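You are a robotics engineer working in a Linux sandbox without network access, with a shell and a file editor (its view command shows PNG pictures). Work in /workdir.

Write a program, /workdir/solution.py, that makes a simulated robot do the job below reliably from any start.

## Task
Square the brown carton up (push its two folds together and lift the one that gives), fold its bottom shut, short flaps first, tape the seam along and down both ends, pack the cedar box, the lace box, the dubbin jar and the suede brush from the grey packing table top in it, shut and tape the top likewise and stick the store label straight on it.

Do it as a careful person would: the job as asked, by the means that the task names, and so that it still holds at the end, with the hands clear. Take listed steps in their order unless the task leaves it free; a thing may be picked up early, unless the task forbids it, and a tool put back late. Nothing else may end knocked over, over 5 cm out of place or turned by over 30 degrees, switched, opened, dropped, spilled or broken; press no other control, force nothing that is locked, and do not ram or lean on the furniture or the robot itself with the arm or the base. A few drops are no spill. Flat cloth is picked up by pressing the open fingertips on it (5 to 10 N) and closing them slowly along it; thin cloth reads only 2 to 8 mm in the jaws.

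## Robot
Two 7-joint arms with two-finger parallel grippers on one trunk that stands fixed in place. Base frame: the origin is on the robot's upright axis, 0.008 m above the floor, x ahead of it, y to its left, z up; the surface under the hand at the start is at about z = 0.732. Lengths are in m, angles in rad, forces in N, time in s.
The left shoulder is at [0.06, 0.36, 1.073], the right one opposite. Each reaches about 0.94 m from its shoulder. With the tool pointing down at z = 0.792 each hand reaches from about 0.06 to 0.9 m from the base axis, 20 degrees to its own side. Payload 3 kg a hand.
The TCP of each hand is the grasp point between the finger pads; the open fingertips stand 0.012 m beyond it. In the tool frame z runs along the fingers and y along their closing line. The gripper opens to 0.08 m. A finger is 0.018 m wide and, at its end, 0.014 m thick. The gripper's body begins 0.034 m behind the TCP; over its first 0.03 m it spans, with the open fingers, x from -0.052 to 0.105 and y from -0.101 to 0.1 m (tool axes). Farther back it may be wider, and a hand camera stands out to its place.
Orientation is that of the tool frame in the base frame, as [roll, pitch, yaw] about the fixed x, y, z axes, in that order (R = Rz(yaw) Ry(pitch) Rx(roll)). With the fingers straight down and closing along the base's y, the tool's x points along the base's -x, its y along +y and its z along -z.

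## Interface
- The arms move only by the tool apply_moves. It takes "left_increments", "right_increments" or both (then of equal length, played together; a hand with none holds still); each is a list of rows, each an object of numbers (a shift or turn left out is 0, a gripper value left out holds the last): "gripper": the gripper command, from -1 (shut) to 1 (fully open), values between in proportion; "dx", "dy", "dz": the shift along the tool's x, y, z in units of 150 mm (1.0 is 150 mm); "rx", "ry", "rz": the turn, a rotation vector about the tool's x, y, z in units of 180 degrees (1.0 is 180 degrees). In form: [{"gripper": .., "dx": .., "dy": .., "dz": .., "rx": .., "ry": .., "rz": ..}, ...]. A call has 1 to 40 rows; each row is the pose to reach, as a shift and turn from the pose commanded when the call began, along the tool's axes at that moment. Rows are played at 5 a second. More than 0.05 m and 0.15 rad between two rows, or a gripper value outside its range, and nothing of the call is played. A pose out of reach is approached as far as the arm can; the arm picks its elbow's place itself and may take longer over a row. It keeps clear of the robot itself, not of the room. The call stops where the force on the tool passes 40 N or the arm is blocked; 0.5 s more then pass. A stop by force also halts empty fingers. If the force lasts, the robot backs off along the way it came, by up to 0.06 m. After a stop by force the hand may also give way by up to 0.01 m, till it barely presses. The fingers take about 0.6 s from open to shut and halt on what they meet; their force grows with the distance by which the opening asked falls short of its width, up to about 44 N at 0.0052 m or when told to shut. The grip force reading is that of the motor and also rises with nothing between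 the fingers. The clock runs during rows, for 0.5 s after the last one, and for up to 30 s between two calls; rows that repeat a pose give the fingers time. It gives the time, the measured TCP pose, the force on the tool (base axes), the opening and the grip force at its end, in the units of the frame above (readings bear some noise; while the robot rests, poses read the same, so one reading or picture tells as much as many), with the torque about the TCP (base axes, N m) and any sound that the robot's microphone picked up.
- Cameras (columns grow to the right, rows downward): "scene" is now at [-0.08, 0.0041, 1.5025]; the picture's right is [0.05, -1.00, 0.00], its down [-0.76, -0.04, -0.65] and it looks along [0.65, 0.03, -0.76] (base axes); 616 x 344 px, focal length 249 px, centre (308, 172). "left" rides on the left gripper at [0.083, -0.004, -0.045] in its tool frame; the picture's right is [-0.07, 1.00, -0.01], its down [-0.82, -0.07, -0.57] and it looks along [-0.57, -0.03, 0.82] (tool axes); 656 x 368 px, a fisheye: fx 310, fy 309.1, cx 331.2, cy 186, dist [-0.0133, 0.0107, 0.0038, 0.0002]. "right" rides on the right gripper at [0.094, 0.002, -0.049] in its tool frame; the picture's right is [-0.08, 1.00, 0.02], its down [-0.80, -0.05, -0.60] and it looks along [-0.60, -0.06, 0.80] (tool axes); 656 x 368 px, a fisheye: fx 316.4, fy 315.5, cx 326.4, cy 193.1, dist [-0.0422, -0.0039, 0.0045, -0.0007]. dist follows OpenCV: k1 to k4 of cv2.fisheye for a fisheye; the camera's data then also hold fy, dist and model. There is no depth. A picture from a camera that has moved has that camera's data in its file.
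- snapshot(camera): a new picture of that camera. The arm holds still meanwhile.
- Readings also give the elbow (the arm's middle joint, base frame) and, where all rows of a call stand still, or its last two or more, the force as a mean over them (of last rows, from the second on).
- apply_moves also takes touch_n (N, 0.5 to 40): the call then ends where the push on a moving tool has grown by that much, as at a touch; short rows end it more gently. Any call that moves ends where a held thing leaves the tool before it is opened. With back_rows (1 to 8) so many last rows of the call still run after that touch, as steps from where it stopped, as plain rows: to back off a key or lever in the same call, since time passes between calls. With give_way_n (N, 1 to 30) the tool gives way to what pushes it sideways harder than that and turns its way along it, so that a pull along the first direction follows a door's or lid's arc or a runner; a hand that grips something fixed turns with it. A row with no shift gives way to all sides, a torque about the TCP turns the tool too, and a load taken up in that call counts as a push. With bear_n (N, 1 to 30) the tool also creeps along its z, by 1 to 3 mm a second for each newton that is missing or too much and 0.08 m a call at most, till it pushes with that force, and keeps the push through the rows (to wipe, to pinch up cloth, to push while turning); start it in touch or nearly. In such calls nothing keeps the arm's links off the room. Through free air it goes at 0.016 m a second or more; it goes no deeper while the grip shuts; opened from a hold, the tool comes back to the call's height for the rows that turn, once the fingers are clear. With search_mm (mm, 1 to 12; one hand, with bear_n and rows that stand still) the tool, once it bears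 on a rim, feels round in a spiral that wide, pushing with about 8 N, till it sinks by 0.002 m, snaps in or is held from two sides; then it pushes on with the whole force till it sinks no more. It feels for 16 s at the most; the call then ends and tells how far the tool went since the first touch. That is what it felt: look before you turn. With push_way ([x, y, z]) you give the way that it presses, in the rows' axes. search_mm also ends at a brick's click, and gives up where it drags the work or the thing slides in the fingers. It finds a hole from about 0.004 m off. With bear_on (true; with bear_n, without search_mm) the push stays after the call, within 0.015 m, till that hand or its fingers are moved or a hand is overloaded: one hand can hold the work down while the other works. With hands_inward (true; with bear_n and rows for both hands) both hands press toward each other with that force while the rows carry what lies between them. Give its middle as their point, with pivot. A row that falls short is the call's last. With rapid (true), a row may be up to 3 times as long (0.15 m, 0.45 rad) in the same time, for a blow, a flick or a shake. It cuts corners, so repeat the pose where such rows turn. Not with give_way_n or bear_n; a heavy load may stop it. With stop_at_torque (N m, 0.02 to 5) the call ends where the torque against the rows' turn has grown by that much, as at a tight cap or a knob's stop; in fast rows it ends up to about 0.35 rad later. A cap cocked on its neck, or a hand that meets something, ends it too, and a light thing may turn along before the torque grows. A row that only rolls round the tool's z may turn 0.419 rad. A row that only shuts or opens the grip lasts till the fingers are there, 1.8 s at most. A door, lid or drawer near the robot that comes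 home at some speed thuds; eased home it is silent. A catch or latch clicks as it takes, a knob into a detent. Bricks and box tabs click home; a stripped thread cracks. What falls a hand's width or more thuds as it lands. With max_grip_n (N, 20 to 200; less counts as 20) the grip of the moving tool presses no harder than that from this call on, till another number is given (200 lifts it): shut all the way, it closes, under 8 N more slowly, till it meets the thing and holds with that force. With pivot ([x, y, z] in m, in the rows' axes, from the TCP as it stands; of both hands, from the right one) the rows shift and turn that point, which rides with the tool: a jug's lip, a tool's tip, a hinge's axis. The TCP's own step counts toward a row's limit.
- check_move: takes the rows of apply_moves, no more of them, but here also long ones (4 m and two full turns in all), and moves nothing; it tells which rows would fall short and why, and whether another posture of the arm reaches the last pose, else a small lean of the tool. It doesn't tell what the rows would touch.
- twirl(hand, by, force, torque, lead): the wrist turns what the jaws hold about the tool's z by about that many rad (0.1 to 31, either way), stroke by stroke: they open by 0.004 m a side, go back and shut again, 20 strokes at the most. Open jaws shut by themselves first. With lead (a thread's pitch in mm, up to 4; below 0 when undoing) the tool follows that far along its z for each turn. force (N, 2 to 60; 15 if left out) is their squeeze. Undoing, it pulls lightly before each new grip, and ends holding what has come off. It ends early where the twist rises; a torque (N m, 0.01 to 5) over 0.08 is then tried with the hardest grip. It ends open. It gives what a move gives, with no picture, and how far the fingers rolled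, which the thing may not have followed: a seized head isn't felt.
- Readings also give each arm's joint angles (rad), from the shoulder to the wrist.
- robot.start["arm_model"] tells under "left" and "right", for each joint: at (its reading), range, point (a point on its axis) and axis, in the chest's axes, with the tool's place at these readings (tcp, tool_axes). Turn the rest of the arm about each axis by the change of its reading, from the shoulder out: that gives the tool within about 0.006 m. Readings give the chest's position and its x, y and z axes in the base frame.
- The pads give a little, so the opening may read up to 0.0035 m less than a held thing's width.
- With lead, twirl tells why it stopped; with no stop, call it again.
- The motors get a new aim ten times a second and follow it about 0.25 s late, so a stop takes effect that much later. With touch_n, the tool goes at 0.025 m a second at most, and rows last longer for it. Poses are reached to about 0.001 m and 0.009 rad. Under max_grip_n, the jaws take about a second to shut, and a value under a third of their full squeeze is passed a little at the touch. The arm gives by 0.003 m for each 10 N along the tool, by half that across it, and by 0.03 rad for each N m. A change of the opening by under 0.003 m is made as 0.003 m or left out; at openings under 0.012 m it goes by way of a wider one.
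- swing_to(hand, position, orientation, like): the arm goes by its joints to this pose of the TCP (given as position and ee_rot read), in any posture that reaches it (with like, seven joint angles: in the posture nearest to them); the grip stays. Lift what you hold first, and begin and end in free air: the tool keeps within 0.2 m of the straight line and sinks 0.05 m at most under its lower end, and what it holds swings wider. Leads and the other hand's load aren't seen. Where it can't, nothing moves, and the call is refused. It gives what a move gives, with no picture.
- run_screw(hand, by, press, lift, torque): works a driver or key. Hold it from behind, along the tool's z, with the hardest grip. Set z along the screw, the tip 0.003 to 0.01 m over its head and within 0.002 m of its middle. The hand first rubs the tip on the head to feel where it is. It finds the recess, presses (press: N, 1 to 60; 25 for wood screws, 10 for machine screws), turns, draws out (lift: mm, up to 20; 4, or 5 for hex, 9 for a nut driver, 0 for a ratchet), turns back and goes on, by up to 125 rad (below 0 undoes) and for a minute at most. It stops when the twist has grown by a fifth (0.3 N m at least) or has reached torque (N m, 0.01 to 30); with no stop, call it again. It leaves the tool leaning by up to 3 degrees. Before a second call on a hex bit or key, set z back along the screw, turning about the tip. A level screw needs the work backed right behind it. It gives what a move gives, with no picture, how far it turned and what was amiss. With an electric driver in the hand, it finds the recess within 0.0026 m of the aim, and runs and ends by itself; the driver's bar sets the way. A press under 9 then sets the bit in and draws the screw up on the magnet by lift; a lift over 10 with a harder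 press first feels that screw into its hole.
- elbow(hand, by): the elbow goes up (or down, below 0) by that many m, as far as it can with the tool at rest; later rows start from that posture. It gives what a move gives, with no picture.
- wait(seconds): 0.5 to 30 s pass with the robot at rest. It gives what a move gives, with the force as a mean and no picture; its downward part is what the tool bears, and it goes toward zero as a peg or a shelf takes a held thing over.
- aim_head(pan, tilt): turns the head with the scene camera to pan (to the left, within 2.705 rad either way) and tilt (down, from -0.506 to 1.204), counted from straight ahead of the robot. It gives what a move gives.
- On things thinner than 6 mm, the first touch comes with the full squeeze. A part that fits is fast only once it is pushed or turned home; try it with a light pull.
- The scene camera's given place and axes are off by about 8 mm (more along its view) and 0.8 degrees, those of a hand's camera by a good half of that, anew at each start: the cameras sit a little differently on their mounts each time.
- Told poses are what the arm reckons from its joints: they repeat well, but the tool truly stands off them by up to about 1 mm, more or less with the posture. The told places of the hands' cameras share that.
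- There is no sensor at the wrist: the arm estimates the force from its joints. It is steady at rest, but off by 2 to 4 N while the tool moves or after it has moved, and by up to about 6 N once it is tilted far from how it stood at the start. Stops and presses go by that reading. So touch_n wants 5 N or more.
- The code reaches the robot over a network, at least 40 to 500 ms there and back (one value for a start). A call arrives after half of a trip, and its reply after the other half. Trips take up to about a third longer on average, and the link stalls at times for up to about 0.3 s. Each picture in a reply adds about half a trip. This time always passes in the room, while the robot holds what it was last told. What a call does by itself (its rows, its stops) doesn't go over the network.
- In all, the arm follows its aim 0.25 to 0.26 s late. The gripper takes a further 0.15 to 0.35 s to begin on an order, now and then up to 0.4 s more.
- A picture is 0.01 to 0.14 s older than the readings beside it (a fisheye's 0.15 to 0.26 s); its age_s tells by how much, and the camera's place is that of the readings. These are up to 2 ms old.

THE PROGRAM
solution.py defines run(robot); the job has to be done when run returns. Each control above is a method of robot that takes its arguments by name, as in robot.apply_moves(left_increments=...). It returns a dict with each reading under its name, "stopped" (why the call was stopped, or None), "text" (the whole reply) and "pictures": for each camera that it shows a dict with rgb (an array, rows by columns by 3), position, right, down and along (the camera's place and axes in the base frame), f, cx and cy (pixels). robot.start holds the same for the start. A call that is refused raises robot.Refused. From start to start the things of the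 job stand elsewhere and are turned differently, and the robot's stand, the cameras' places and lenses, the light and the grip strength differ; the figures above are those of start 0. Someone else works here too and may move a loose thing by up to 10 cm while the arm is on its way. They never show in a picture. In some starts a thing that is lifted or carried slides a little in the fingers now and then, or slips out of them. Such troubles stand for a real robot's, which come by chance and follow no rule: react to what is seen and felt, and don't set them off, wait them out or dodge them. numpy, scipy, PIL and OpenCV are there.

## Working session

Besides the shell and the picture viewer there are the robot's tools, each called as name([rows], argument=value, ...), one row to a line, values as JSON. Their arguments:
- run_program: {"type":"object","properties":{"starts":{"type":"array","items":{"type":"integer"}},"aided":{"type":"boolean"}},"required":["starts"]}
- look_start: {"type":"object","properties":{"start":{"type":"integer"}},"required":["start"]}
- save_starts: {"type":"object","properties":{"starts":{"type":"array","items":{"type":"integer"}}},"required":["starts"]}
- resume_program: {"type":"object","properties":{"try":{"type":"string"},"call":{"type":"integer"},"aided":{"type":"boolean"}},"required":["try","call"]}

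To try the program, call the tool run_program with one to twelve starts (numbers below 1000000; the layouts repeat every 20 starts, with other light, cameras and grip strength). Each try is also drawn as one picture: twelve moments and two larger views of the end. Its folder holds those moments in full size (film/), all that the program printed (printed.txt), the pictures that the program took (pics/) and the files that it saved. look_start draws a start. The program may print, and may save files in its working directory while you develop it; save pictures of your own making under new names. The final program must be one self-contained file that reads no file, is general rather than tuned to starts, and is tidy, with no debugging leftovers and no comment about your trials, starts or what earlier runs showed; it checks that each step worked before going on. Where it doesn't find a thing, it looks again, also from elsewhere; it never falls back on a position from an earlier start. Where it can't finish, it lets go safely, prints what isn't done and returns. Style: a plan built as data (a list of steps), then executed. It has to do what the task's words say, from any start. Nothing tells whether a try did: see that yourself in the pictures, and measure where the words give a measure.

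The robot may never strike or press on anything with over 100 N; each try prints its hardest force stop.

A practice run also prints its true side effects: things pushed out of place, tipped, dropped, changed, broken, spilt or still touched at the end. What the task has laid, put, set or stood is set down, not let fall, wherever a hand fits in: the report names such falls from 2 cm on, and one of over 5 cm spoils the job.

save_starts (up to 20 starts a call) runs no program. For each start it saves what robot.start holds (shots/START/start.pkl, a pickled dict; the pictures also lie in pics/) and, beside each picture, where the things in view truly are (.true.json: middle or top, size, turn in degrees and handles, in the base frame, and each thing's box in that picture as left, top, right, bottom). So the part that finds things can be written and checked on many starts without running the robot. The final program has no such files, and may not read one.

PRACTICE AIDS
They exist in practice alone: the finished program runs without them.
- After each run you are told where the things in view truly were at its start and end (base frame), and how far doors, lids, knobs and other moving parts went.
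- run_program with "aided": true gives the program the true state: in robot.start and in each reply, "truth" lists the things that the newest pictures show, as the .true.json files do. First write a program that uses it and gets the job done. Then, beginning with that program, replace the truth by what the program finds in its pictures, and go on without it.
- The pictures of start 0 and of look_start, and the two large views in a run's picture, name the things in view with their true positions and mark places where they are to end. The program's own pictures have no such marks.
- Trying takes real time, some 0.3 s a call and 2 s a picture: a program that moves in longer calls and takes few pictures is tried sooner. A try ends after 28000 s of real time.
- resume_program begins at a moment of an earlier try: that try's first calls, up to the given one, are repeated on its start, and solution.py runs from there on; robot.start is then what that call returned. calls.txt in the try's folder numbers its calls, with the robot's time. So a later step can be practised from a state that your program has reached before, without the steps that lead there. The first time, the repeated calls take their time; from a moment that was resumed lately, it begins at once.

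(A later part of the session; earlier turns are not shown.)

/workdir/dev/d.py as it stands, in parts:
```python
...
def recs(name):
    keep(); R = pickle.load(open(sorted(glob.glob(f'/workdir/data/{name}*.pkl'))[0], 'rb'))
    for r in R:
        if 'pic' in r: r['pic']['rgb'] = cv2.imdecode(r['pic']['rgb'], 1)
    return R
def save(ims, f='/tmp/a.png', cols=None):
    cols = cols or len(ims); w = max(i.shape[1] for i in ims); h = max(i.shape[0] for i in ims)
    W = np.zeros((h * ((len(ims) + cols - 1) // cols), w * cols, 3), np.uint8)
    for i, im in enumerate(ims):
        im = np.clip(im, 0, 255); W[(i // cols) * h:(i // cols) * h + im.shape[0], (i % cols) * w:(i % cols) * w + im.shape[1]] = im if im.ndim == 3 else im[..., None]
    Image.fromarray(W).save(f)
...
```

View /workdir/runs/083_start118/film.png

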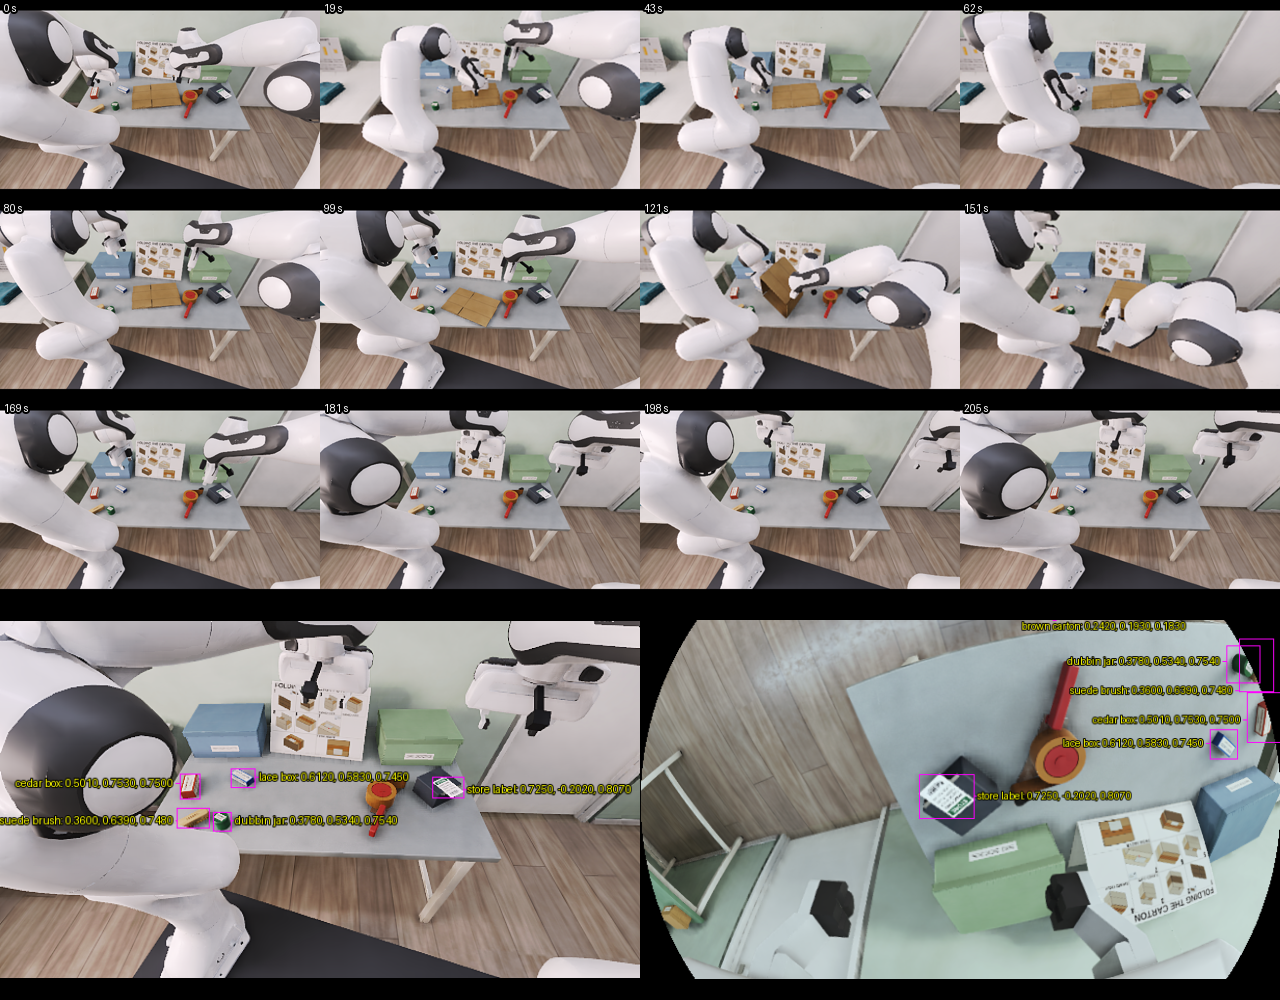

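```bash
cd /workdir && cat dev/sh.py dev/d.py; awk '/^STEP 3/{f++} f==1' runs/083_start118/log.txt | cut -c1-200 | sed -n '14,36p'
```

```text
"""sh.py run cols cam slice [x0 x1 y0 y1] : recorded pictures"""
exec(open('/workdir/dev/d.py').read())
a=sys.argv[1:]; R=[r for r in recs(a[0]) if r['cam'][0] in a[2]]; R=eval(f'R[{a[3]}]') if ':' in a[3] else [r for r in R if r['call'] in eval(f'[{a[3]}]')]
x0,x1,y0,y1=map(int,a[4:8]) if len(a)>4 else (0,999,0,999); print([r['call'] for r in R])
save([r['pic']['rgb'][y0:y1,x0:x1] for r in R],cols=int(a[1]))
"""offline access to src + recordings"""
import glob, pickle, sys, os, shutil
from PIL import Image
exec(''.join(open(f).read() for f in sorted(glob.glob('/workdir/src/[0-7]*.py'))))
np.set_printoptions(precision=4, suppress=True, linewidth=200)
def keep():
    for f in glob.glob('/workdir/runs/*/rec.pkl'):
        shutil.move(f, '/workdir/data/' + f.split('/')[-2] + '.pkl')
def recs(name):
    keep(); R = pickle.load(open(sorted(glob.glob(f'/workdir/data/{name}*.pkl'))[0], 'rb'))
    for r in R:
        if 'pic' in r: r['pic']['rgb'] = cv2.imdecode(r['pic']['rgb'], 1)
    return R
def save(ims, f='/tmp/a.png', cols=None):
    cols = cols or len(ims); w = max(i.shape[1] for i in ims); h = max(i.shape[0] for i in ims)
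    W = np.zeros((h * ((len(ims) + cols - 1) // cols), w * cols, 3), np.uint8)
    for i, im in enumerate(ims):
        im = np.clip(im, 0, 255); W[(i // cols) * h:(i // cols) * h + im.shape[0], (i % cols) * w:(i % cols) * w + im.shape[1]] = im if im.ndim == 3 else im[..., None]
    Image.fromarray(W).save(f)
import json
def shot(k):
    S = pickle.load(open(f'/workdir/shots/{k}/start.pkl', 'rb')); T = {}
    for c in ('right', 'left', 'scene'):
        d = json.load(open(f'/workdir/shots/{k}/pics/000_{c}.true.json'))
        for x in (d if isinstance(d, list) else d.get('things', d)): T[x['name']] = x
    return [dict(tag='park', cam=c, pic=S['pictures'][c], truth=T, tool=None if c == 'scene' else (np.array(S[c + '_position']), Rotation.from_euler('xyz', S[c + '_ee_rot']).as_matrix(), 0.08)) for c in ('left', 'right', 'scene')]
def views(R):
    E = {c: Camera(np.array([.003, .005]) * (1 + (c == 'scene'))) for c in ('left', 'right', 'scene')}
    V = [View(E[r['cam']], r['pic'], r['tool'] and Pose(*r['tool'])) for r in R]
    for v, r in zip(V, R): v.name = r['cam']; v.raw = r['pic']['rgb'].astype(np.float32)
    return V
def alltruth(R): return {k: v for r in R for k, v in r['truth'].items()}
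def true_flat(T):
    zt = T['red tape gun']['foot_top_z'][0]
    l, k = np.array(T['brown carton left wall']['centre']), np.array(T['brown carton back wall']['centre']); u = unit((k - l) * [1, 1, 0]); c = l + 0.11 * u; c[2] = zt
    return Place(c, heading(u))
def draw(v, solids, screens=(), im=None, sc=2, col=(0,255,255)):
    if im is None: im=cv2.resize(v.raw,None,fx=sc,fy=sc,interpolation=cv2.INTER_CUBIC).clip(0,255).astype(np.uint8)
    a,b,sh=edge_samples(solids,0.006); C=np.vstack([s.reshape(-1,3) for s in solids]); P=C[a]+sh*(C[b]-C[a]); ch,n=outline(v,solids,P,C[b]-C[a])
    for p in (v.pixels(P[ch])+.5)*sc-.5: cv2.circle(im,tuple(int(round(x)) for x in p),1,col,-1)
    return im
def load(k, run='068'):
    R = recs(f'0??_start{k}'); V = views(R); o, yaw, E = pickle.load(open('/workdir/data/cal.pkl', 'rb'))[k]; T = alltruth(R)
    for v in V[:3]: v.camera.error = E[v.name]
    return R, V, T
def ortho(v, P):
    px = v.pixels(P).astype(np.float32); return cv2.remap(v.raw, px[..., 0], px[..., 1], cv2.INTER_CUBIC).clip(0, 255)
def tplace(x, turn=0): return Place([*x['centre'][:2], x['foot_top_z'][0]], x['yaw'] + turn)
def grid(im, n):
    im = im.copy(); im[::n] = im[::n] * 0.6 + [0, 100, 100]; im[:, ::n] = im[:, ::n] * 0.6 + [0, 100, 100]; return im
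def state(run, step):
    src = open('/workdir/dev/ov.py').read(); exec(src[src.index('def dec(x)'):src.index('_init, _run')], globals())
    return dec(pickle.load(open(glob.glob(f'/workdir/runs/{run}*/states.pkl')[0], 'rb'))[step][1])
  #74 t141 L1446 l [0.53  0.421 1.062] F[-1  0  1] w79.8 r [ 0.53  -0.039  1.062] F[0 2 1] w79.8 
CARTON lying [0.53  0.199] -86.9 65.6 [0 1 0 0] agr 0.89 0.19 | true [0.53  0.199 0.804] yaw -87.0 tilt 0 bw=114 lw=66 rw=66
STEP 4 stand it bottom up @74
  #75 t143 L1455 l* [0.53  0.43  1.061] F[ 2 -1  3] w79.8 r* [ 0.53  -0.03   1.062] F[-1  1  0] w79.8 
CARTON lying [0.53 0.2 ] -87.0 65.6 [0 1 0 0] agr 0.89 0.13 | true [0.53  0.199 0.804] yaw -87.0 tilt 0 bw=114 lw=66 rw=66
  #79 t147 L1459 l* [0.48 0.62 1.15] F[1 0 0] w79.8 r [ 0.53  -0.03   1.062] F[0 1 0] w79.8 
  #80 t150 L1460 l [0.48 0.62 1.15] F[ 1 -1 -1] w79.8 r* [0.382 0.192 0.874] F[ 2 -3 -4] w39.9 
  #81 t152 L1461 l [0.48 0.62 1.15] F[ 1 -1 -1] w79.8 r* [0.424 0.194 0.874] F[ 2 -3 -1] w39.9 
  #82 t154 L1462 l [0.48 0.62 1.15] F[ 1 -1 -1] w79.8 r* [0.424 0.193 0.874] F[ 3 -3  0] w3.2 
  #83 t158 L1463 l [0.479 0.62  1.151] F[0 1 1] w79.8 r* [0.581 0.198 0.999] F[ 2  5 30] w3.5 
  #84 t160 L1464 l [0.48 0.62 1.15] F[1 0 1] w79.8 r* [0.583 0.2   0.998] F[-2  2  1] w3.2 stopped in row 4 (right hand): the force on the tool passed its limit at 41 N (the readings are from after th
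FAIL Blocked('stopped in row 4 (right hand): the force on the tool passed its limit at 41 N (the readings are from after the stop); the commanded pose is now the measured one') [1870, 1464, 348, 343]
  #88 t162 L0 l* [0.479 0.62  1.19 ] F[ 0 -1 -1] w79.8 r [0.583 0.199 0.998] F[-2  2  2] w3.2 
  #89 t164 L0 l [0.479 0.62  1.19 ] F[ 0 -1 -1] w79.8 r* [0.583 0.199 0.998] F[-2  0  1] w40.3 
  #90 t165 L0 l [0.48 0.62 1.19] F[ 0 -1 -1] w79.8 r* [0.582 0.199 1.037] F[-2  0  0] w40.3 
STEP 4 stand it bottom up @90
  #91 t168 L1455 l* [0.53  0.43  1.061] F[ 0 -1  1] w79.8 r* [ 0.53  -0.032  1.061] F[-2  1  2] w80.1  heard: thud
  #95 t170 L1455 l [0.53  0.43  1.061] F[ 0 -2  1] w79.8 r [ 0.53  -0.03   1.062] F[-1  1  0] w80.1 
  #96 t174 L1455 l* [0.38 0.47 1.15] F[-1  1  1] w79.8 r* [ 0.379 -0.471  1.15 ] F[1 0 0] w80.1 
  #100 t178 L1455 l* [0.579 0.37  1.149] F[0 0 2] w79.8 r* [ 0.581 -0.37   1.15 ] F[-1  1 -1] w80.1 
  #104 t181 L1455 l* [0.5   0.2   1.149] F[-1  1  2] w79.8 r* [ 0.5  -0.2   1.15] F[-1  0  0] w80.1 
CARTON on flaps [0.359 0.032] -36.8 69.1 [-1  4 -8  1] agr 0.06 0.04 0.04 0.06 | true  yaw -52.0 tilt 135 
FAIL Trouble('the carton does not look as it should') [1870, 1455, 1841, 1277]
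```

```bash
cd /workdir && python3 dev/sh.py 083_start118 2 lrs '85,86,87,77'
```

```text
[77, 85, 86, 87]
```

View /tmp/a.png

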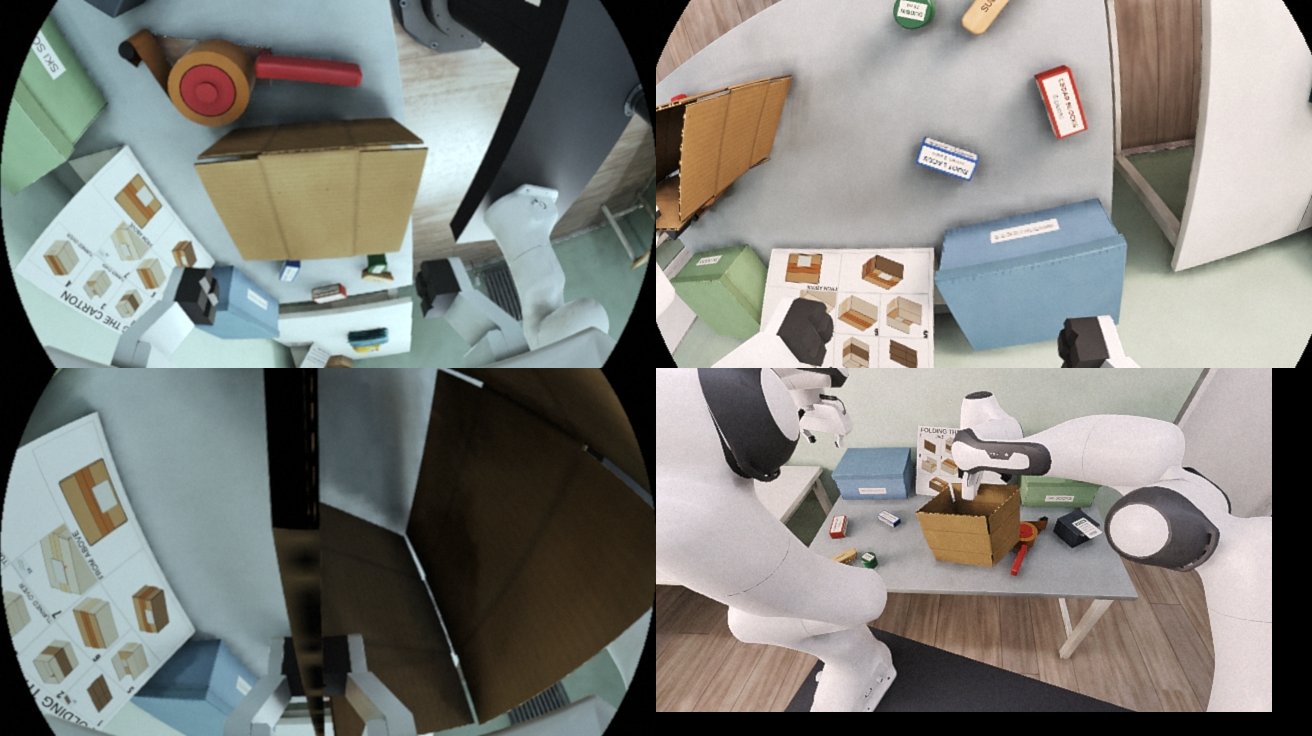

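```bash
cd /workdir && awk '/^STEP 8/{f++} f==2' runs/083_start111/log.txt | cut -c1-170 | sed -n '8,48p' | grep -v 'L13'; python3 dev/sh.py 083_start114 2 lrs '125,126,127'
```

```text
  #193 t298 L1606 l* [0.509 0.074 0.937] F[-3  2  8] w34.2 r [ 0.5   -0.37   1.151] F[2 0 0] w79.7 
  #194 t300 L1607 l* [0.509 0.074 0.936] F[-3  1 13] w34.2 r [ 0.5   -0.37   1.151] F[2 0 0] w79.7 
FIND tape gun [  0.51   -0.225 -12.131] [2.71 0.54] [0. 2.]
FIND tape gun [  0.509  -0.227 -12.313] [2.96 0.78] [-1.  0.]
FIND tape gun [  0.508  -0.225 -11.8  ] [2.87 0.54] [-2.  2.]
  #205 t321 L1546 l [0.509 0.073 0.936] F[-2  3 15] w34.4 r* [ 0.501 -0.241  0.95 ] F[4 0 5] w22.0 
  #206 t322 L1609 l [0.509 0.073 0.936] F[-3  3 14] w34.4 r* [ 0.501 -0.241  1.048] F[ 2  0 -4] w22.0 
  #207 t324 L1577 l [0.509 0.073 0.936] F[-1  2 12] w34.4 r* [ 0.746 -0.045  1.15 ] F[ 2  1 -4] w22.0 
  #208 t326 L1578 l [0.509 0.073 0.936] F[-2  3 14] w34.4 r* [0.737 0.074 1.056] F[ 2  2 -2] w22.0 
ROLL 88 [139.963   0.336 -55.994] give [-0.037  0.336 -0.994] corr [0. 0. 0.]
GUN in hand [-0.049  0.017  0.005] tilt 92
  #211 t328 L1580 l [0.509 0.073 0.936] F[-2  3 15] w34.4 r* [0.717 0.073 1.056] F[ 6  1 -4] w22.1 
ROLL 88 [122.868  -0.755 -55.912] give [ 4.868 -0.755 -0.912] corr [0. 0. 0.]
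  #212 t330 L1580 l [0.509 0.073 0.936] F[-2  3 15] w34.4 r* [0.715 0.073 1.056] F[ 5  1 -3] w22.3 
ROLL 88 [121.15   -0.946 -56.314] give [ 5.109 -0.946 -1.314] corr [-1.958  0.     0.   ]
  #213 t330 L1580 l [0.509 0.073 0.936] F[-2  3 15] w34.4 r* [0.714 0.073 1.056] F[ 5  0 -4] w22.5 
ROLL 88 [120.032  -0.876 -55.859] give [ 5.66  -0.876 -0.859] corr [-3.628  0.     0.   ]
  #214 t333 L1581 l [0.509 0.073 0.936] F[-2  3 15] w34.4 r* [0.702 0.073 1.122] F[ 6  2 -2] w23.0  heard: rip
ROLL 88 [108.522  -0.278   9.799] give [ 5.65  -0.278 -0.701] corr [-3.628  0.     0.   ]
  #215 t336 L1582 l [0.509 0.073 0.936] F[-1  3 14] w34.4 r* [0.615 0.073 1.125] F[3 2 8] w31.9 
ROLL 88 [23.294  0.628 11.987] give [6.922 0.628 3.487] corr [-3.628  0.     0.   ]
  #216 t337 L1583 l* [0.508 0.074 0.959] F[1 0 0] w35.5 r [0.615 0.072 1.125] F[4 2 7] w31.9 
  #217 t339 L1584 l* [0.504 0.274 1.009] F[0 0 2] w35.5 r [0.615 0.073 1.125] F[4 1 6] w31.9 
  #218 t345 L1586 l [0.505 0.274 1.009] F[-2 -2  1] w35.5 r* [0.337 0.068 1.074] F[3 1 0] w23.4 J2:0.03  heard: rip, rip, rip, rip, rip
ROLL 40 [-112.485    0.496    5.363] give [0.643 0.496 0.863] corr [-3.628  0.     0.   ]
  #219 t349 L1587 l* [0.622 0.068 0.961] F[0 0 0] w60.5 r [0.337 0.068 1.075] F[1 1 1] w23.4 J2:0.03  heard: rip, rip, rip
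  #220 t351 L1588 l* [0.623 0.069 0.937] F[-1 -1  4] w60.5 r [0.336 0.068 1.075] F[2 1 1] w23.4 J2:0.03  heard: rip
  #221 t353 L1589 l* [0.623 0.069 0.936] F[-4  0 16] w59.4 r [0.336 0.068 1.075] F[2 1 0] w23.4 J2:0.03 
  #222 t356 L1590 l [0.623 0.068 0.936] F[-2 -1 16] w59.9 r* [0.299 0.067 1.052] F[ 3  2 -3] w23.0 J6:0.03 
ROLL 35 [-138.72     0.197   -7.579] give [-1.093  0.197 -0.579] corr [-3.628  0.     0.   ]
  #223 t357 L1591 l [0.623 0.068 0.936] F[-2 -1 16] w59.9 r* [0.314 0.068 1.052] F[-2  1 -2] w23.0 J6:0.08 
ROLL 35 [-124.166    0.629   -8.111] give [-2.539  0.629 -1.111] corr [-3.628  0.     0.   ]
  #224 t358 L1591 l [0.623 0.068 0.936] F[-1 -1 16] w59.9 r* [0.319 0.068 1.051] F[-2  1 -5] w23.8 J6:0.09 
ROLL 35 [-119.536    0.519   -8.469] give [-2.662  0.519 -1.469] corr [1.126 0.    0.   ]
[125, 126, 127]
```

```bash
cd /workdir && cat src/40_camera.py src/45_shapes.py
```

```text
# ---------------------------------------------------------------- seeing

# How much a pixel is of a tint, from u = (r - g) / mean, w = (g - b) / mean and its light against the table's.
TINTS = {
    'grey': lambda u, w, light: ramp(np.hypot(u, w), 0.11, 0.04) * ramp(light, 0.35, 0.5),
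    'tan': lambda u, w, light: ramp(w, 0.09, 0.22) * ramp(u, -0.06, 0.02) * ramp(u - w, 0.4, 0.2),
    'wood': lambda u, w, light: ramp(w, 0.06, 0.14) * ramp(u, -0.06, 0) * ramp(u - w, 0.3, 0.1) * ramp(light, 0.5, 0.8),
    'orange': lambda u, w, light: ramp(u + w, 0.75, 0.95) * ramp(w, 0.2, 0.35),
    'red': lambda u, w, light: ramp(u - w, 0.06, 0.3) * ramp(u, 0.05, 0.15),
    'scarlet': lambda u, w, light: ramp(u - w, 0.4, 0.7) * ramp(u, 0.4, 0.6),
    'blue': lambda u, w, light: ramp(-u - w, 0.08, 0.3) * ramp(w, 0.05, 0),
    'green': lambda u, w, light: ramp(w - u, 0.1, 0.35) * ramp(u, 0.02, -0.04) * ramp(w, 0, 0.08),
    'dark': lambda u, w, light: ramp(light, 0.85, 0.5) * ramp(np.hypot(u, w), 0.6, 0.35),
}
# Mixes of r, g and b in which a tint stands out against the table, shadows or not.
CONTRASTS = {'tan': (0.4, 0.6, -1), 'red': (1, -1.5, 0.5), 'scarlet': (0.5, -1, 0.5), 'blue': (-0.7, -0.3, 1),
             'green': (-1, 1.5, -0.5), 'white': (0.15, 0.15, 0.15), 'paper': (-0.1, 0, 0.4)}


def commonest(hues):
    near = np.linalg.norm(hues[:, None] - hues, axis=2) < 0.025
    return np.median(hues[near[near.sum(1).argmax()]], axis=0)


class Camera:
    """What is learnt about a camera: its mounting error as a shift and a turn (rad), and the hue it gives to grey."""

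    def __init__(self, doubt):
        self.doubt, self.error, self.hue = np.repeat(doubt, 3), np.zeros(6), None


class View:
    """One picture, with the pose of the hand that carried the camera."""

    def __init__(self, camera, picture, tool=None):
        self.camera, self.tool, self.layers = camera, tool, {}
        self.told_position = np.array(picture['position'], float)
        self.told_axes = np.array([picture['right'], picture['down'], picture['along']], float)
        self.focal = np.array([picture['f'], picture.get('fy', picture['f'])], float)
        self.centre = np.array([picture['cx'], picture['cy']], float)
        self.fisheye = np.r_[1, picture['dist']][::-1] if picture.get('model') == 'fisheye' else None
        self.rgb = cv2.GaussianBlur(np.asarray(picture['rgb'], np.float32), (0, 0), 0.6) + 1
        hues, light = self.rgb / self.rgb.mean(2, keepdims=True), self.rgb.mean(2)
        if camera.hue is None:
            pixels = self.pixels(patch(0.3, 1.0, TABLE_HEIGHT, e=0.6, count=(15, 40)))
            column, row = pixels[self.shows(pixels)].astype(int).T
            camera.hue = commonest(np.vstack([np.ones(3), *(hue for hue in hues[row, column] if np.ptp(hue) < 0.3)]))
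        grey = (np.abs(hues - camera.hue).max(2) < 0.04) & (light > 50)
        self.rgb /= camera.hue * np.median(np.append(light[grey], 150))

    @property
    def position(self):
        return self.told_position + self.camera.error[:3] @ self.told_axes

    @property
    def axes(self):
        return cv2.Rodrigues(self.camera.error[3:])[0] @ self.told_axes

    def pixels(self, points):
        q = (np.asarray(points, float) - self.position) @ self.axes.T
        if self.fisheye is None:
            return q[..., :2] / np.maximum(q[..., 2:], 0.01) * self.focal + self.centre
        off_axis = np.arctan2(np.hypot(q[..., 0], q[..., 1]), q[..., 2])[..., None]
        radius = off_axis * np.polyval(self.fisheye, np.minimum(off_axis, 1.2) ** 2)
        return unit(q[..., :2]) * radius * self.focal + self.centre

    def shows(self, pixels, margin=1):
        inside = ((pixels > margin) & (pixels < np.array(self.rgb.shape[1::-1]) - 1 - margin)).all(-1)
        if self.fisheye is None:
            return inside
        return inside & (np.linalg.norm(pixels - self.centre, axis=-1) < 0.46 * self.rgb.shape[1] - margin)

    def tint(self, name):
        if name not in self.layers:
            r, g, b = cv2.split(self.rgb)
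            light = (r + g + b) / 3 + 0.02
            self.layers[name] = TINTS[name]((r - g) / light, (g - b) / light, light)
        return self.layers[name]

    def contrast(self, name):
        return np.maximum(self.rgb @ np.float32(CONTRASTS[name]), -0.02)


def sample(image, pixels):
    return ndimage.map_coordinates(image, [pixels[..., 1], pixels[..., 0]], order=1, mode='nearest')


def tint_at(views, tint, points):
    """How much of that tint the views see at these points; nearer views count for more."""
    total, weights = 0, 1e-9
    for view in views:
        pixels = view.pixels(points)
        sight = view.position - points
        weight = view.shows(pixels) * np.abs(sight[..., 2]) / np.linalg.norm(sight, axis=-1) ** 3
        total, weights = total + weight * sample(view.tint(tint), pixels), weights + weight
    return total / weights


def search(views, marks, around, reach, turns, cell, allowed=None):
    """The place within reach (e, s) of another that best shows the marks (tint, weight, points), and its score."""
    pad = int(max(np.linalg.norm(points[:, :2], axis=1).max() for _, _, points in marks) / cell) + 1
    e, s = (np.arange(-int(r / cell) - pad, int(r / cell) + pad + 1) * cell for r in reach)
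    maps = {key: tint_at(views, key[0], around.world(lattice(e, s, key[1]))).astype(np.float32)
            for key in {(tint, points[0, 2]) for tint, _, points in marks}}
    rows, columns = len(e) - 2 * pad, len(s) - 2 * pad
    barred = 0 if allowed is None else np.where(allowed(around.world(lattice(e[pad:-pad], s[pad:-pad]))), 0, 10)
    best = (None, -np.inf)
    for turn in turns:
        score = np.zeros((rows, columns), np.float32)
        for tint, weight, points in marks:
            for i, j, _ in np.rint(points @ rot(Z, turn).T / cell).astype(int) + pad:
                score += weight / len(points) * maps[tint, points[0, 2]][i:i + rows, j:j + columns]
        score = cv2.GaussianBlur(score, (0, 0), 0.6) - barred
        i, j = np.unravel_index(score.argmax(), score.shape)
        if score[i, j] > best[1]:
            best = (around.shifted(e[i + pad], s[j + pad], turn=turn), float(score[i, j]))
    return best


def outline(view, solids, points, tangents):
    """Which edge points lie on the solids' outline in that view, and the outward normals in the picture."""
    eye = view.position
    pixel = unit(np.cross(tangents, points - eye)) * np.linalg.norm(points - eye, axis=1)[:, None] / view.focal[0]
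    covered = np.isfinite(first_hit(solids, eye, points + np.reshape([-2.5, -0.2, 0.2, 2.5], (4, 1, 1)) * pixel))
    outward = (covered[0] & ~covered[2] & ~covered[3]) * 1.0 - (covered[3] & ~covered[1] & ~covered[0])
    pixels = view.pixels(points)
    chosen = np.flatnonzero((outward != 0) & view.shows(pixels, 4))
    if view.tool is not None:
        chosen = chosen[first_hit([view.tool.world(finger) for finger in fingers(view.tool.width, 0.003)], eye, points[chosen]) > 1]
    return chosen, unit(view.pixels(points + outward[:, None] * pixel) - pixels)[chosen]


def nearest_edges(image, pixels, normals, span):
    """How many pixels outward of each point the image falls off most sharply, and whether it does at all."""
    offsets = np.arange(-round(span) - 1.5, round(span) + 1.6, 0.5)
    lines = pixels[:, None] + offsets[:, None] * normals[:, None]
    profile = sum(sample(image, lines + shift * (normals[:, None, ::-1] * [1, -1])) for shift in (-1.2, 0, 1.2)) / 3
    fall, offsets = profile[:, :-4] - profile[:, 4:], offsets[2:-2]
    peaks = (fall[:, 1:-1] >= fall[:, :-2]) & (fall[:, 1:-1] > fall[:, 2:])
    best = (peaks * fall[:, 1:-1] * np.exp(-0.5 * (offsets[1:-1] / span) ** 2)).argmax(1) + 1
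    before, peak, after = (fall[np.arange(len(best)), best + k] for k in (-1, 0, 1))
    shift = np.clip((after - before) / np.maximum(2 * peak - before - after, 1e-6), -1, 1) / 4
    return offsets[best] + shift, peak > max(0.025, 0.25 * np.percentile(peak, 75))


Fit = namedtuple('Fit', 'values agreement')


def fit_outline(views, shape, guess, doubt, tint, spans=(0.02, 0.012, 0.006, 0.003, 0.002), loose=()):
    """Tune the values of shape(values), a list of solids, till their outline lies on the edges in the views.

    doubt tells how far each guess may be off. The errors of the loose cameras are tuned too.
    """
    doubts = np.concatenate([doubt, *(camera.doubt for camera in loose)])
    prior = np.r_[guess, np.zeros(6 * len(loose))]
    state = np.concatenate([guess, *(camera.error for camera in loose)])

    def corners_at(state):
        for camera, error in zip(loose, state[len(guess):].reshape(-1, 6)):
            camera.error = error
        return corners_of(shape(state[:len(guess)]))

    a, b, share = edge_samples(shape(guess), np.ptp(corners_at(state), axis=0).max() / 30)
    agreement = 0.0
    for span in spans:
        corners, solids, matches = corners_at(state), shape(state[:len(guess)]), []
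        points = corners[a] + share * (corners[b] - corners[a])
        for view in views:
            chosen, normals = outline(view, solids, points, corners[b] - corners[a])
            if len(chosen) > 3:
                scale = view.focal[0] / np.linalg.norm(points.mean(0) - view.position)
                pixels = view.pixels(points[chosen])
                offsets, found = nearest_edges(view.contrast(tint), pixels, normals, max(2.0, span * scale))
                matches.append((view, chosen, normals, pixels + offsets[:, None] * normals, found, max(0.6, span * scale / 4)))
        if not matches:
            break

        def misses(state):
            corners = corners_at(state)
            points = corners[a] + share * (corners[b] - corners[a])
            return np.concatenate([((view.pixels(points[chosen]) - targets) * normals).sum(1)
                                   for view, chosen, normals, targets, _, _ in matches])

        miss, found = misses(state), np.concatenate([m[4] for m in matches])
        leeway = np.concatenate([np.full(len(m[1]), m[5]) for m in matches])
        slopes = np.column_stack([(misses(state + 0.01 * nudge) - miss) / 0.01 for nudge in np.diag(doubts)])
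        change = np.zeros(len(state))
        for widening in (4, 3, 2, 1.5, 1, 1):
            weights = found / (1 + ((miss + slopes @ change) / (widening * leeway)) ** 2) ** 2
            change = -np.linalg.solve(slopes.T @ (weights[:, None] * slopes) + np.eye(len(state)),
                                      slopes.T @ (weights * miss) + (state - prior) / doubts)
        state = state + change * doubts
        agreement = float(np.mean(found & (np.abs(misses(state)) < 1.5)))
    return Fit(state[:len(guess)], agreement)


# ---------------------------------------------------------------- what things look like

def fingers(width, margin=0.0):
    """The two fingers in the tool frame."""
    inner, half = width / 2 - margin, 0.0095 + margin
    section = [(inner, TIP + margin), (inner + 0.014 + 2 * margin, TIP + margin), (inner + 0.024 + 2 * margin, -0.036), (inner, -0.036)]
    return [prism([(-half, side * y, z) for y, z in section], (2 * half, 0, 0)) for side in (1, -1)]


@functools.lru_cache(None)
def hand_points(width):
    """Points that outline a hand in the tool frame: fingers, palm, plug, camera and wrist."""
    return wireframe(fingers(width) + [block(0.042, 0.204, -0.06, foot=-0.035), block(0.06, 0.204, -0.105, foot=-0.06),
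                                       block(0.024, 0.03, -0.09, -0.04, foot=-0.045),
                                       block(0.04, 0.034, -0.09, 0.099, foot=-0.052), drum(0.05, -0.27, foot=-0.105)])


def carton_panels(angle, lower, upper):
    """Walls and flaps about the carton's middle, with the long walls along x and the creases between them along z.

    angle is that between the walls. lower and upper tell how far the flaps are folded in, in the order -y, +x, +y, -x.
    """
    slant = SHORT / 2 * np.array([cos(angle), sin(angle), 0])
    corners = [-LONG / 2 * X - slant, LONG / 2 * X - slant, LONG / 2 * X + slant, -LONG / 2 * X + slant]
    panels = []
    for k, (start, end) in enumerate(zip(corners, corners[1:] + corners[:1])):
        along = unit(end - start)
        out = np.array([along[1], -along[0], 0])
        crease, slot = WALL / 2 - BOARD * (k % 2), (0.001, 0.004)[k % 2] * along
        panels.append(prism([start - crease * Z, end - crease * Z, end + crease * Z, start + crease * Z], BOARD * out))
        for up, fold in ((-Z, lower[k]), (Z, upper[k])):
            a, b = start + slot + crease * up, end - slot + crease * up
            reach = (FLAP - 0.001) * (cos(fold) * up - sin(fold) * out)
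            panels.append(prism([a, b, b + reach, a + reach], BOARD * (cos(fold) * out + sin(fold) * up)))
    return panels


class Carton(namedtuple('Carton', 'place stance angle flaps', defaults=[90, OPEN])):
    """The carton: 'lying' on a long wall, 'on flaps' with its bottom up, 'on end' or 'upright', and its upper flaps."""

    @property
    def rim(self):
        return self.place.shifted(z=RIM_UPRIGHT if self.stance == 'upright' else RIM_ON_FLAPS)

    @property
    def face(self):
        return self.rim.shifted(z=BOARD)

    @property
    def solids(self):
        panels = np.array(carton_panels(self.angle, SHUT if self.stance == 'upright' else OPEN, self.flaps))
        if self.stance == 'lying':
            return self.place.put(panels[..., [0, 2, 1]] + (BOARD + SHORT / 2 * sin(self.angle)) * Z)
        if self.stance == 'on end':
            return self.place.put(panels[..., [2, 1, 0]] + [(FLAP - BOARD) / 2, 0, LONG / 2 + BOARD])
        return self.rim.put(panels - WALL / 2 * Z)


def box_kind(tint, length, width, height):
    return Kind([(tint, 1, border(length - 0.005, width - 0.005, height)),
                 (tint, -0.5, patch(length - 0.03, width - 0.03, height)),
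                 (tint, -1, border(length + 0.05, width + 0.05, height))],
                0.005, 180, 0.12, [block(length, width, height)], tint)


def store_box_kind(tint):
    return Kind([(tint, 1, patch(0.21, 0.28, 0.138)), (tint, -1, patch(0.15, 0.37, 0.138, count=(5, 2))),
                 (tint, 1, patch(0, 0.28, 0.012, e=-0.115, count=(1, 8))),
                 (tint, -1, patch(0, 0.28, 0, e=-0.135, count=(1, 8)))],
                0.012, 50, 0.6, [block(0.24, 0.31, 0.14)])


def leaflet_marks(up, weight, *lefts):
    return 'tan', weight, lattice(up * cos(63), lefts, up * sin(63))[0]


# How a thing is found and what room it takes: its marks, the grain and the turns of the search for them, the least
# score that counts, its solids, and the tint and the solids (if others) whose outline tells its place exactly.
Kind = namedtuple('Kind', 'marks cell sweep least solids tint outline', defaults=[None, None])
KINDS = {
    'table': Kind(
        [('grey', 1, patch(0, TABLE_WIDTH - 0.04, 0, e=0.02, count=(1, 30))),
         ('grey', -1, patch(0, TABLE_WIDTH - 0.04, 0, e=-0.035, count=(1, 30))),
         ('grey', 0.5, patch(0.3, TABLE_WIDTH - 0.04, 0, e=0.17, count=(8, 2))),
         ('grey', -0.5, patch(0.3, TABLE_WIDTH + 0.04, 0, e=0.17, count=(8, 2)))],
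        0.016, 70, 0.3, []),
    'blue store box': store_box_kind('blue'),
    'green store box': store_box_kind('green'),
    'leaflet': Kind(
        [leaflet_marks(0.05, 1, 0.125, 0.1, 0.075, -0.065, -0.1, -0.135), leaflet_marks(0.05, -1, 0.18, 0.02, -0.02, -0.18),
         leaflet_marks(0.0, -0.5, 0.1, 0, -0.1), leaflet_marks(0.095, -0.5, 0.15, 0.05, -0.12, -0.15),
         leaflet_marks(0.135, 1, 0.15, 0.05, -0.05), leaflet_marks(0.225, 0.5, 0.15, 0.05, -0.05, -0.15)],
        0.012, 70, 0.8, [prism([(0, -0.21, 0), (0.195, -0.21, 0), (0.136, -0.21, 0.268)], 0.42 * Y)], 'white'),
    'flat carton': Kind(
        [('tan', 1, patch(0.33, 0.21, FLAT_THICKNESS, count=(7, 5))),
         ('tan', -1, border(0.41, 0.29, FLAT_THICKNESS, count=(10, 8)))],
        0.015, 180, 0.5, Carton(ORIGIN, 'lying', FLAT_ANGLE).solids, 'tan'),
    'tape gun': Kind(
        [('scarlet', 1, ring(0.025, 0.056, 0.036, 0.009)), ('orange', 1, ring(0.046, 0.056, 0.036, 0.009)),
         ('scarlet', 1, patch(0.11, 0.008, 0.044, -0.09, -0.017, (8, 2)))],
        0.008, 360, 1.2,
        [drum(0.055, GUN_WIDTH, 0.036, 0.009), block(0.135, 0.022, 0.044, -0.087, GUN_HANDLE_Y, 0.014),
         block(0.085, 0.038, 0.055, 0.108, -0.041)],
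        'scarlet', [drum(0.037, 0.056, 0.036, 0.009, 0.055), block(0.13, 0.022, 0.044, -0.088, -0.017, 0.014)]),
    'label': Kind(
        [('dark', 1, patch(0.02, 0.09, FEEDER_HEIGHT, e=-0.068)), ('dark', 1, patch(0.07, 0.088, FEEDER_HEIGHT, -0.04, 0, (5, 2))),
         ('grey', 1, patch(0.05, 0.045, FEEDER_HEIGHT, e=0.012)), ('green', 0.5, patch(0.004, 0.045, FEEDER_HEIGHT, -0.033, 0, (2, 6)))],
        0.007, 360, 1.2, [block(0.115, 0.12, FEEDER_HEIGHT, e=-0.04)],
        'white', [block(LABEL_LENGTH, LABEL_WIDTH, FEEDER_HEIGHT, foot=FEEDER_HEIGHT - 0.0005)]),
    'cedar box': box_kind('red', *GOODS['cedar box'].size),
    'lace box': box_kind('blue', *GOODS['lace box'].size),
    'dubbin jar': Kind(
        [('green', 1, ring(0.021, 0.044)), ('green', -1, ring(0.055, 0.044))],
        0.005, 1, 0.25, [drum(0.026, 0.044)], 'green'),
    'suede brush': Kind(
        [('wood', 1, patch(0.09, 0.022, 0.032, count=(8, 3))), ('wood', -1, border(0.145, 0.08, 0.032))],
        0.005, 180, 0.35, [block(*GOODS['suede brush'].size)], 'tan', [block(0.108, 0.035, 0.03, foot=0.014)]),
}


def relocated(views, carton):
    """The carton at the place near its last one where the views show most of it."""
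    corners = corners_of(carton._replace(place=ORIGIN).solids)
    points = np.unique((corners + 0.015 * unit(corners.mean(0) - corners)).round(2), axis=0)
    marks = [('tan', 1, point[None]) for point in points]
    return carton._replace(place=search(views, marks, carton.place, (0.15, 0.15), range(-50, 51, 5), 0.01)[0])


def fit_carton(views, guess):
    """The carton that is like the guess and lies best on the edges in the views."""
    def carton_of(values):
        return Carton(Place([*values[:2], guess.place.origin[2]], values[2]), guess.stance, values[3], values[4:])

    flap_doubts = [1 if flap > 85 or guess.stance == 'lying' else 10 for flap in guess.flaps]
    fit = fit_outline(views, lambda values: carton_of(values).solids, [*guess.place.values[[0, 1, 3]], guess.angle, *guess.flaps],
                      [0.02, 0.02, 8, 2 if guess.angle > 84 else 8, *flap_doubts], 'tan')
    return fit._replace(values=carton_of(fit.values))


def find(name, views, around, reach, allowed=lambda points: True):
    """Where the views show that thing within reach (e, s) of a place, or None."""
    kind, false_leads = KINDS[name], []
    step = np.degrees(2 * kind.cell / max(np.linalg.norm(points[:, :2], axis=1).max() for _, _, points in kind.marks))

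    def open_to_search(points):
        return allowed(points) & np.all([np.linalg.norm(points - lead, axis=-1) > 0.04 for lead in false_leads], axis=0)

    for _ in range(4):
        lead, _ = search(views, kind.marks, around, reach, np.arange(-kind.sweep / 2, kind.sweep / 2, step), kind.cell, open_to_search)
        place, score = search(views, kind.marks, lead, [3 * kind.cell] * 2, np.linspace(-step, step, 9), kind.cell / 2)
        place.info = (score, 0)  # DEV
        if score < kind.least:
            break
        if not kind.tint:
            return place
        fit = fit_outline(views, lambda v: Place(v[:3], v[3]).put(kind.outline or kind.solids), place.values,
                          [0.02, 0.02, 0.0002, 8], kind.tint, spans=(2 * kind.cell, kind.cell, 0.003, 0.002))
        if fit.agreement > 0.33:
            place = Place(fit.values[:3], fit.values[3]); place.info = (score, fit.agreement); return place  # DEV
            return Place(fit.values[:3], fit.values[3])
        false_leads.append(lead.origin)
    return None
```

View /tmp/a.png

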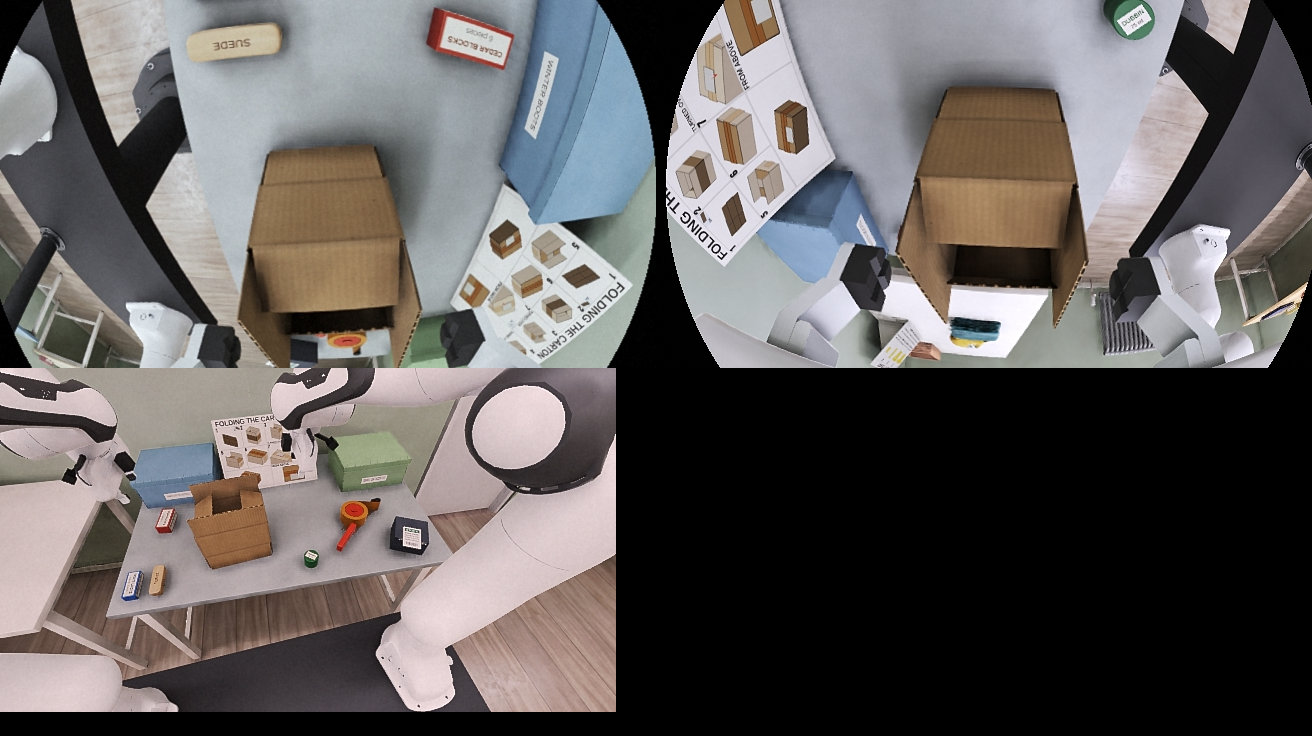

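```bash
cd /workdir && awk '/^STEP 8/{f++} /^STEP 9/{f++} f==1' runs/083_start107/log.txt | grep -E 'heard|ROLL' | sed -E 's/ l\*? \[[^r]*//' | cut -c1-150; cat > /tmp/t.py <<'EOF'
exec(open('/workdir/dev/d.py').read())
ims=[]
for k in (107,117):
    R=recs(f'083_start{k}')
    for st in (8,17):
        r=[x for x in R if x['tag']==st][-3:-1]
        ims+=[x['pic']['rgb'][:,130:530] for x in r]
save(ims,cols=4)
EOF
python3 /tmp/t.py
```

```text
ROLL 88 [140.189  -0.2   -54.882] give [ 0.189 -0.2    0.118] corr [0. 0. 0.]
ROLL 88 [127.049  -0.698 -54.822] give [ 9.049 -0.698  0.178] corr [0. 0. 0.]
ROLL 88 [127.027  -0.639 -55.315] give [ 5.968 -0.639 -0.315] corr [ 3.059 -0.     0.   ]
  #177 t288 L1581r* [0.706 0.011 1.117] F[5 3 2] w21.9  heard: rip, rip
ROLL 88 [114.457   1.543  13.714] give [4.898 1.543 3.214] corr [ 3.059 -0.     0.   ]
  #178 t290 L1582r* [0.618 0.012 1.117] F[1 2 8] w21.9  heard: rip, rip
ROLL 88 [23.848  2.211 14.468] give [0.789 2.211 5.968] corr [ 3.059 -0.     0.   ]
  #181 t299 L1586r* [0.34  0.015 1.068] F[3 3 6] w21.9  heard: rip, rip, rip, rip
ROLL 40 [-101.548    1.727   12.541] give [4.893 1.727 8.041] corr [ 3.059 -0.     0.   ]
ROLL 35 [-130.907   -0.087   -6.621] give [ 0.035 -0.087  0.379] corr [ 3.059 -0.     0.   ]
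  #186 t311 L1591r* [0.318 0.015 1.042] F[-8  3 -3] w22.0  heard: rip
ROLL 35 [-120.765    0.686  -11.196] give [-5.824  0.686 -4.196] corr [ 3.059 -0.     0.   ]
  #187 t314 L1592r* [0.318 0.016 0.999] F[-7  2 -2] w22.0  heard: rip
ROLL 35 [-119.896    1.195  -53.634] give [-5.955  1.195 -3.634] corr [ 3.059 -0.     0.   ]
ROLL 45 [-142.776   -1.033   31.187] give [ 0.165 -1.033  1.187] corr [ 3.059 -0.     0.   ]
  #191 t322 L1597r* [0.621 0.012 1.175] F[ 1  2 -4] w21.9  heard: snap
ROLL 80 [52.494 -0.071 70.675] give [-0.565 -0.071  0.675] corr [ 3.059 -0.     0.   ]
```

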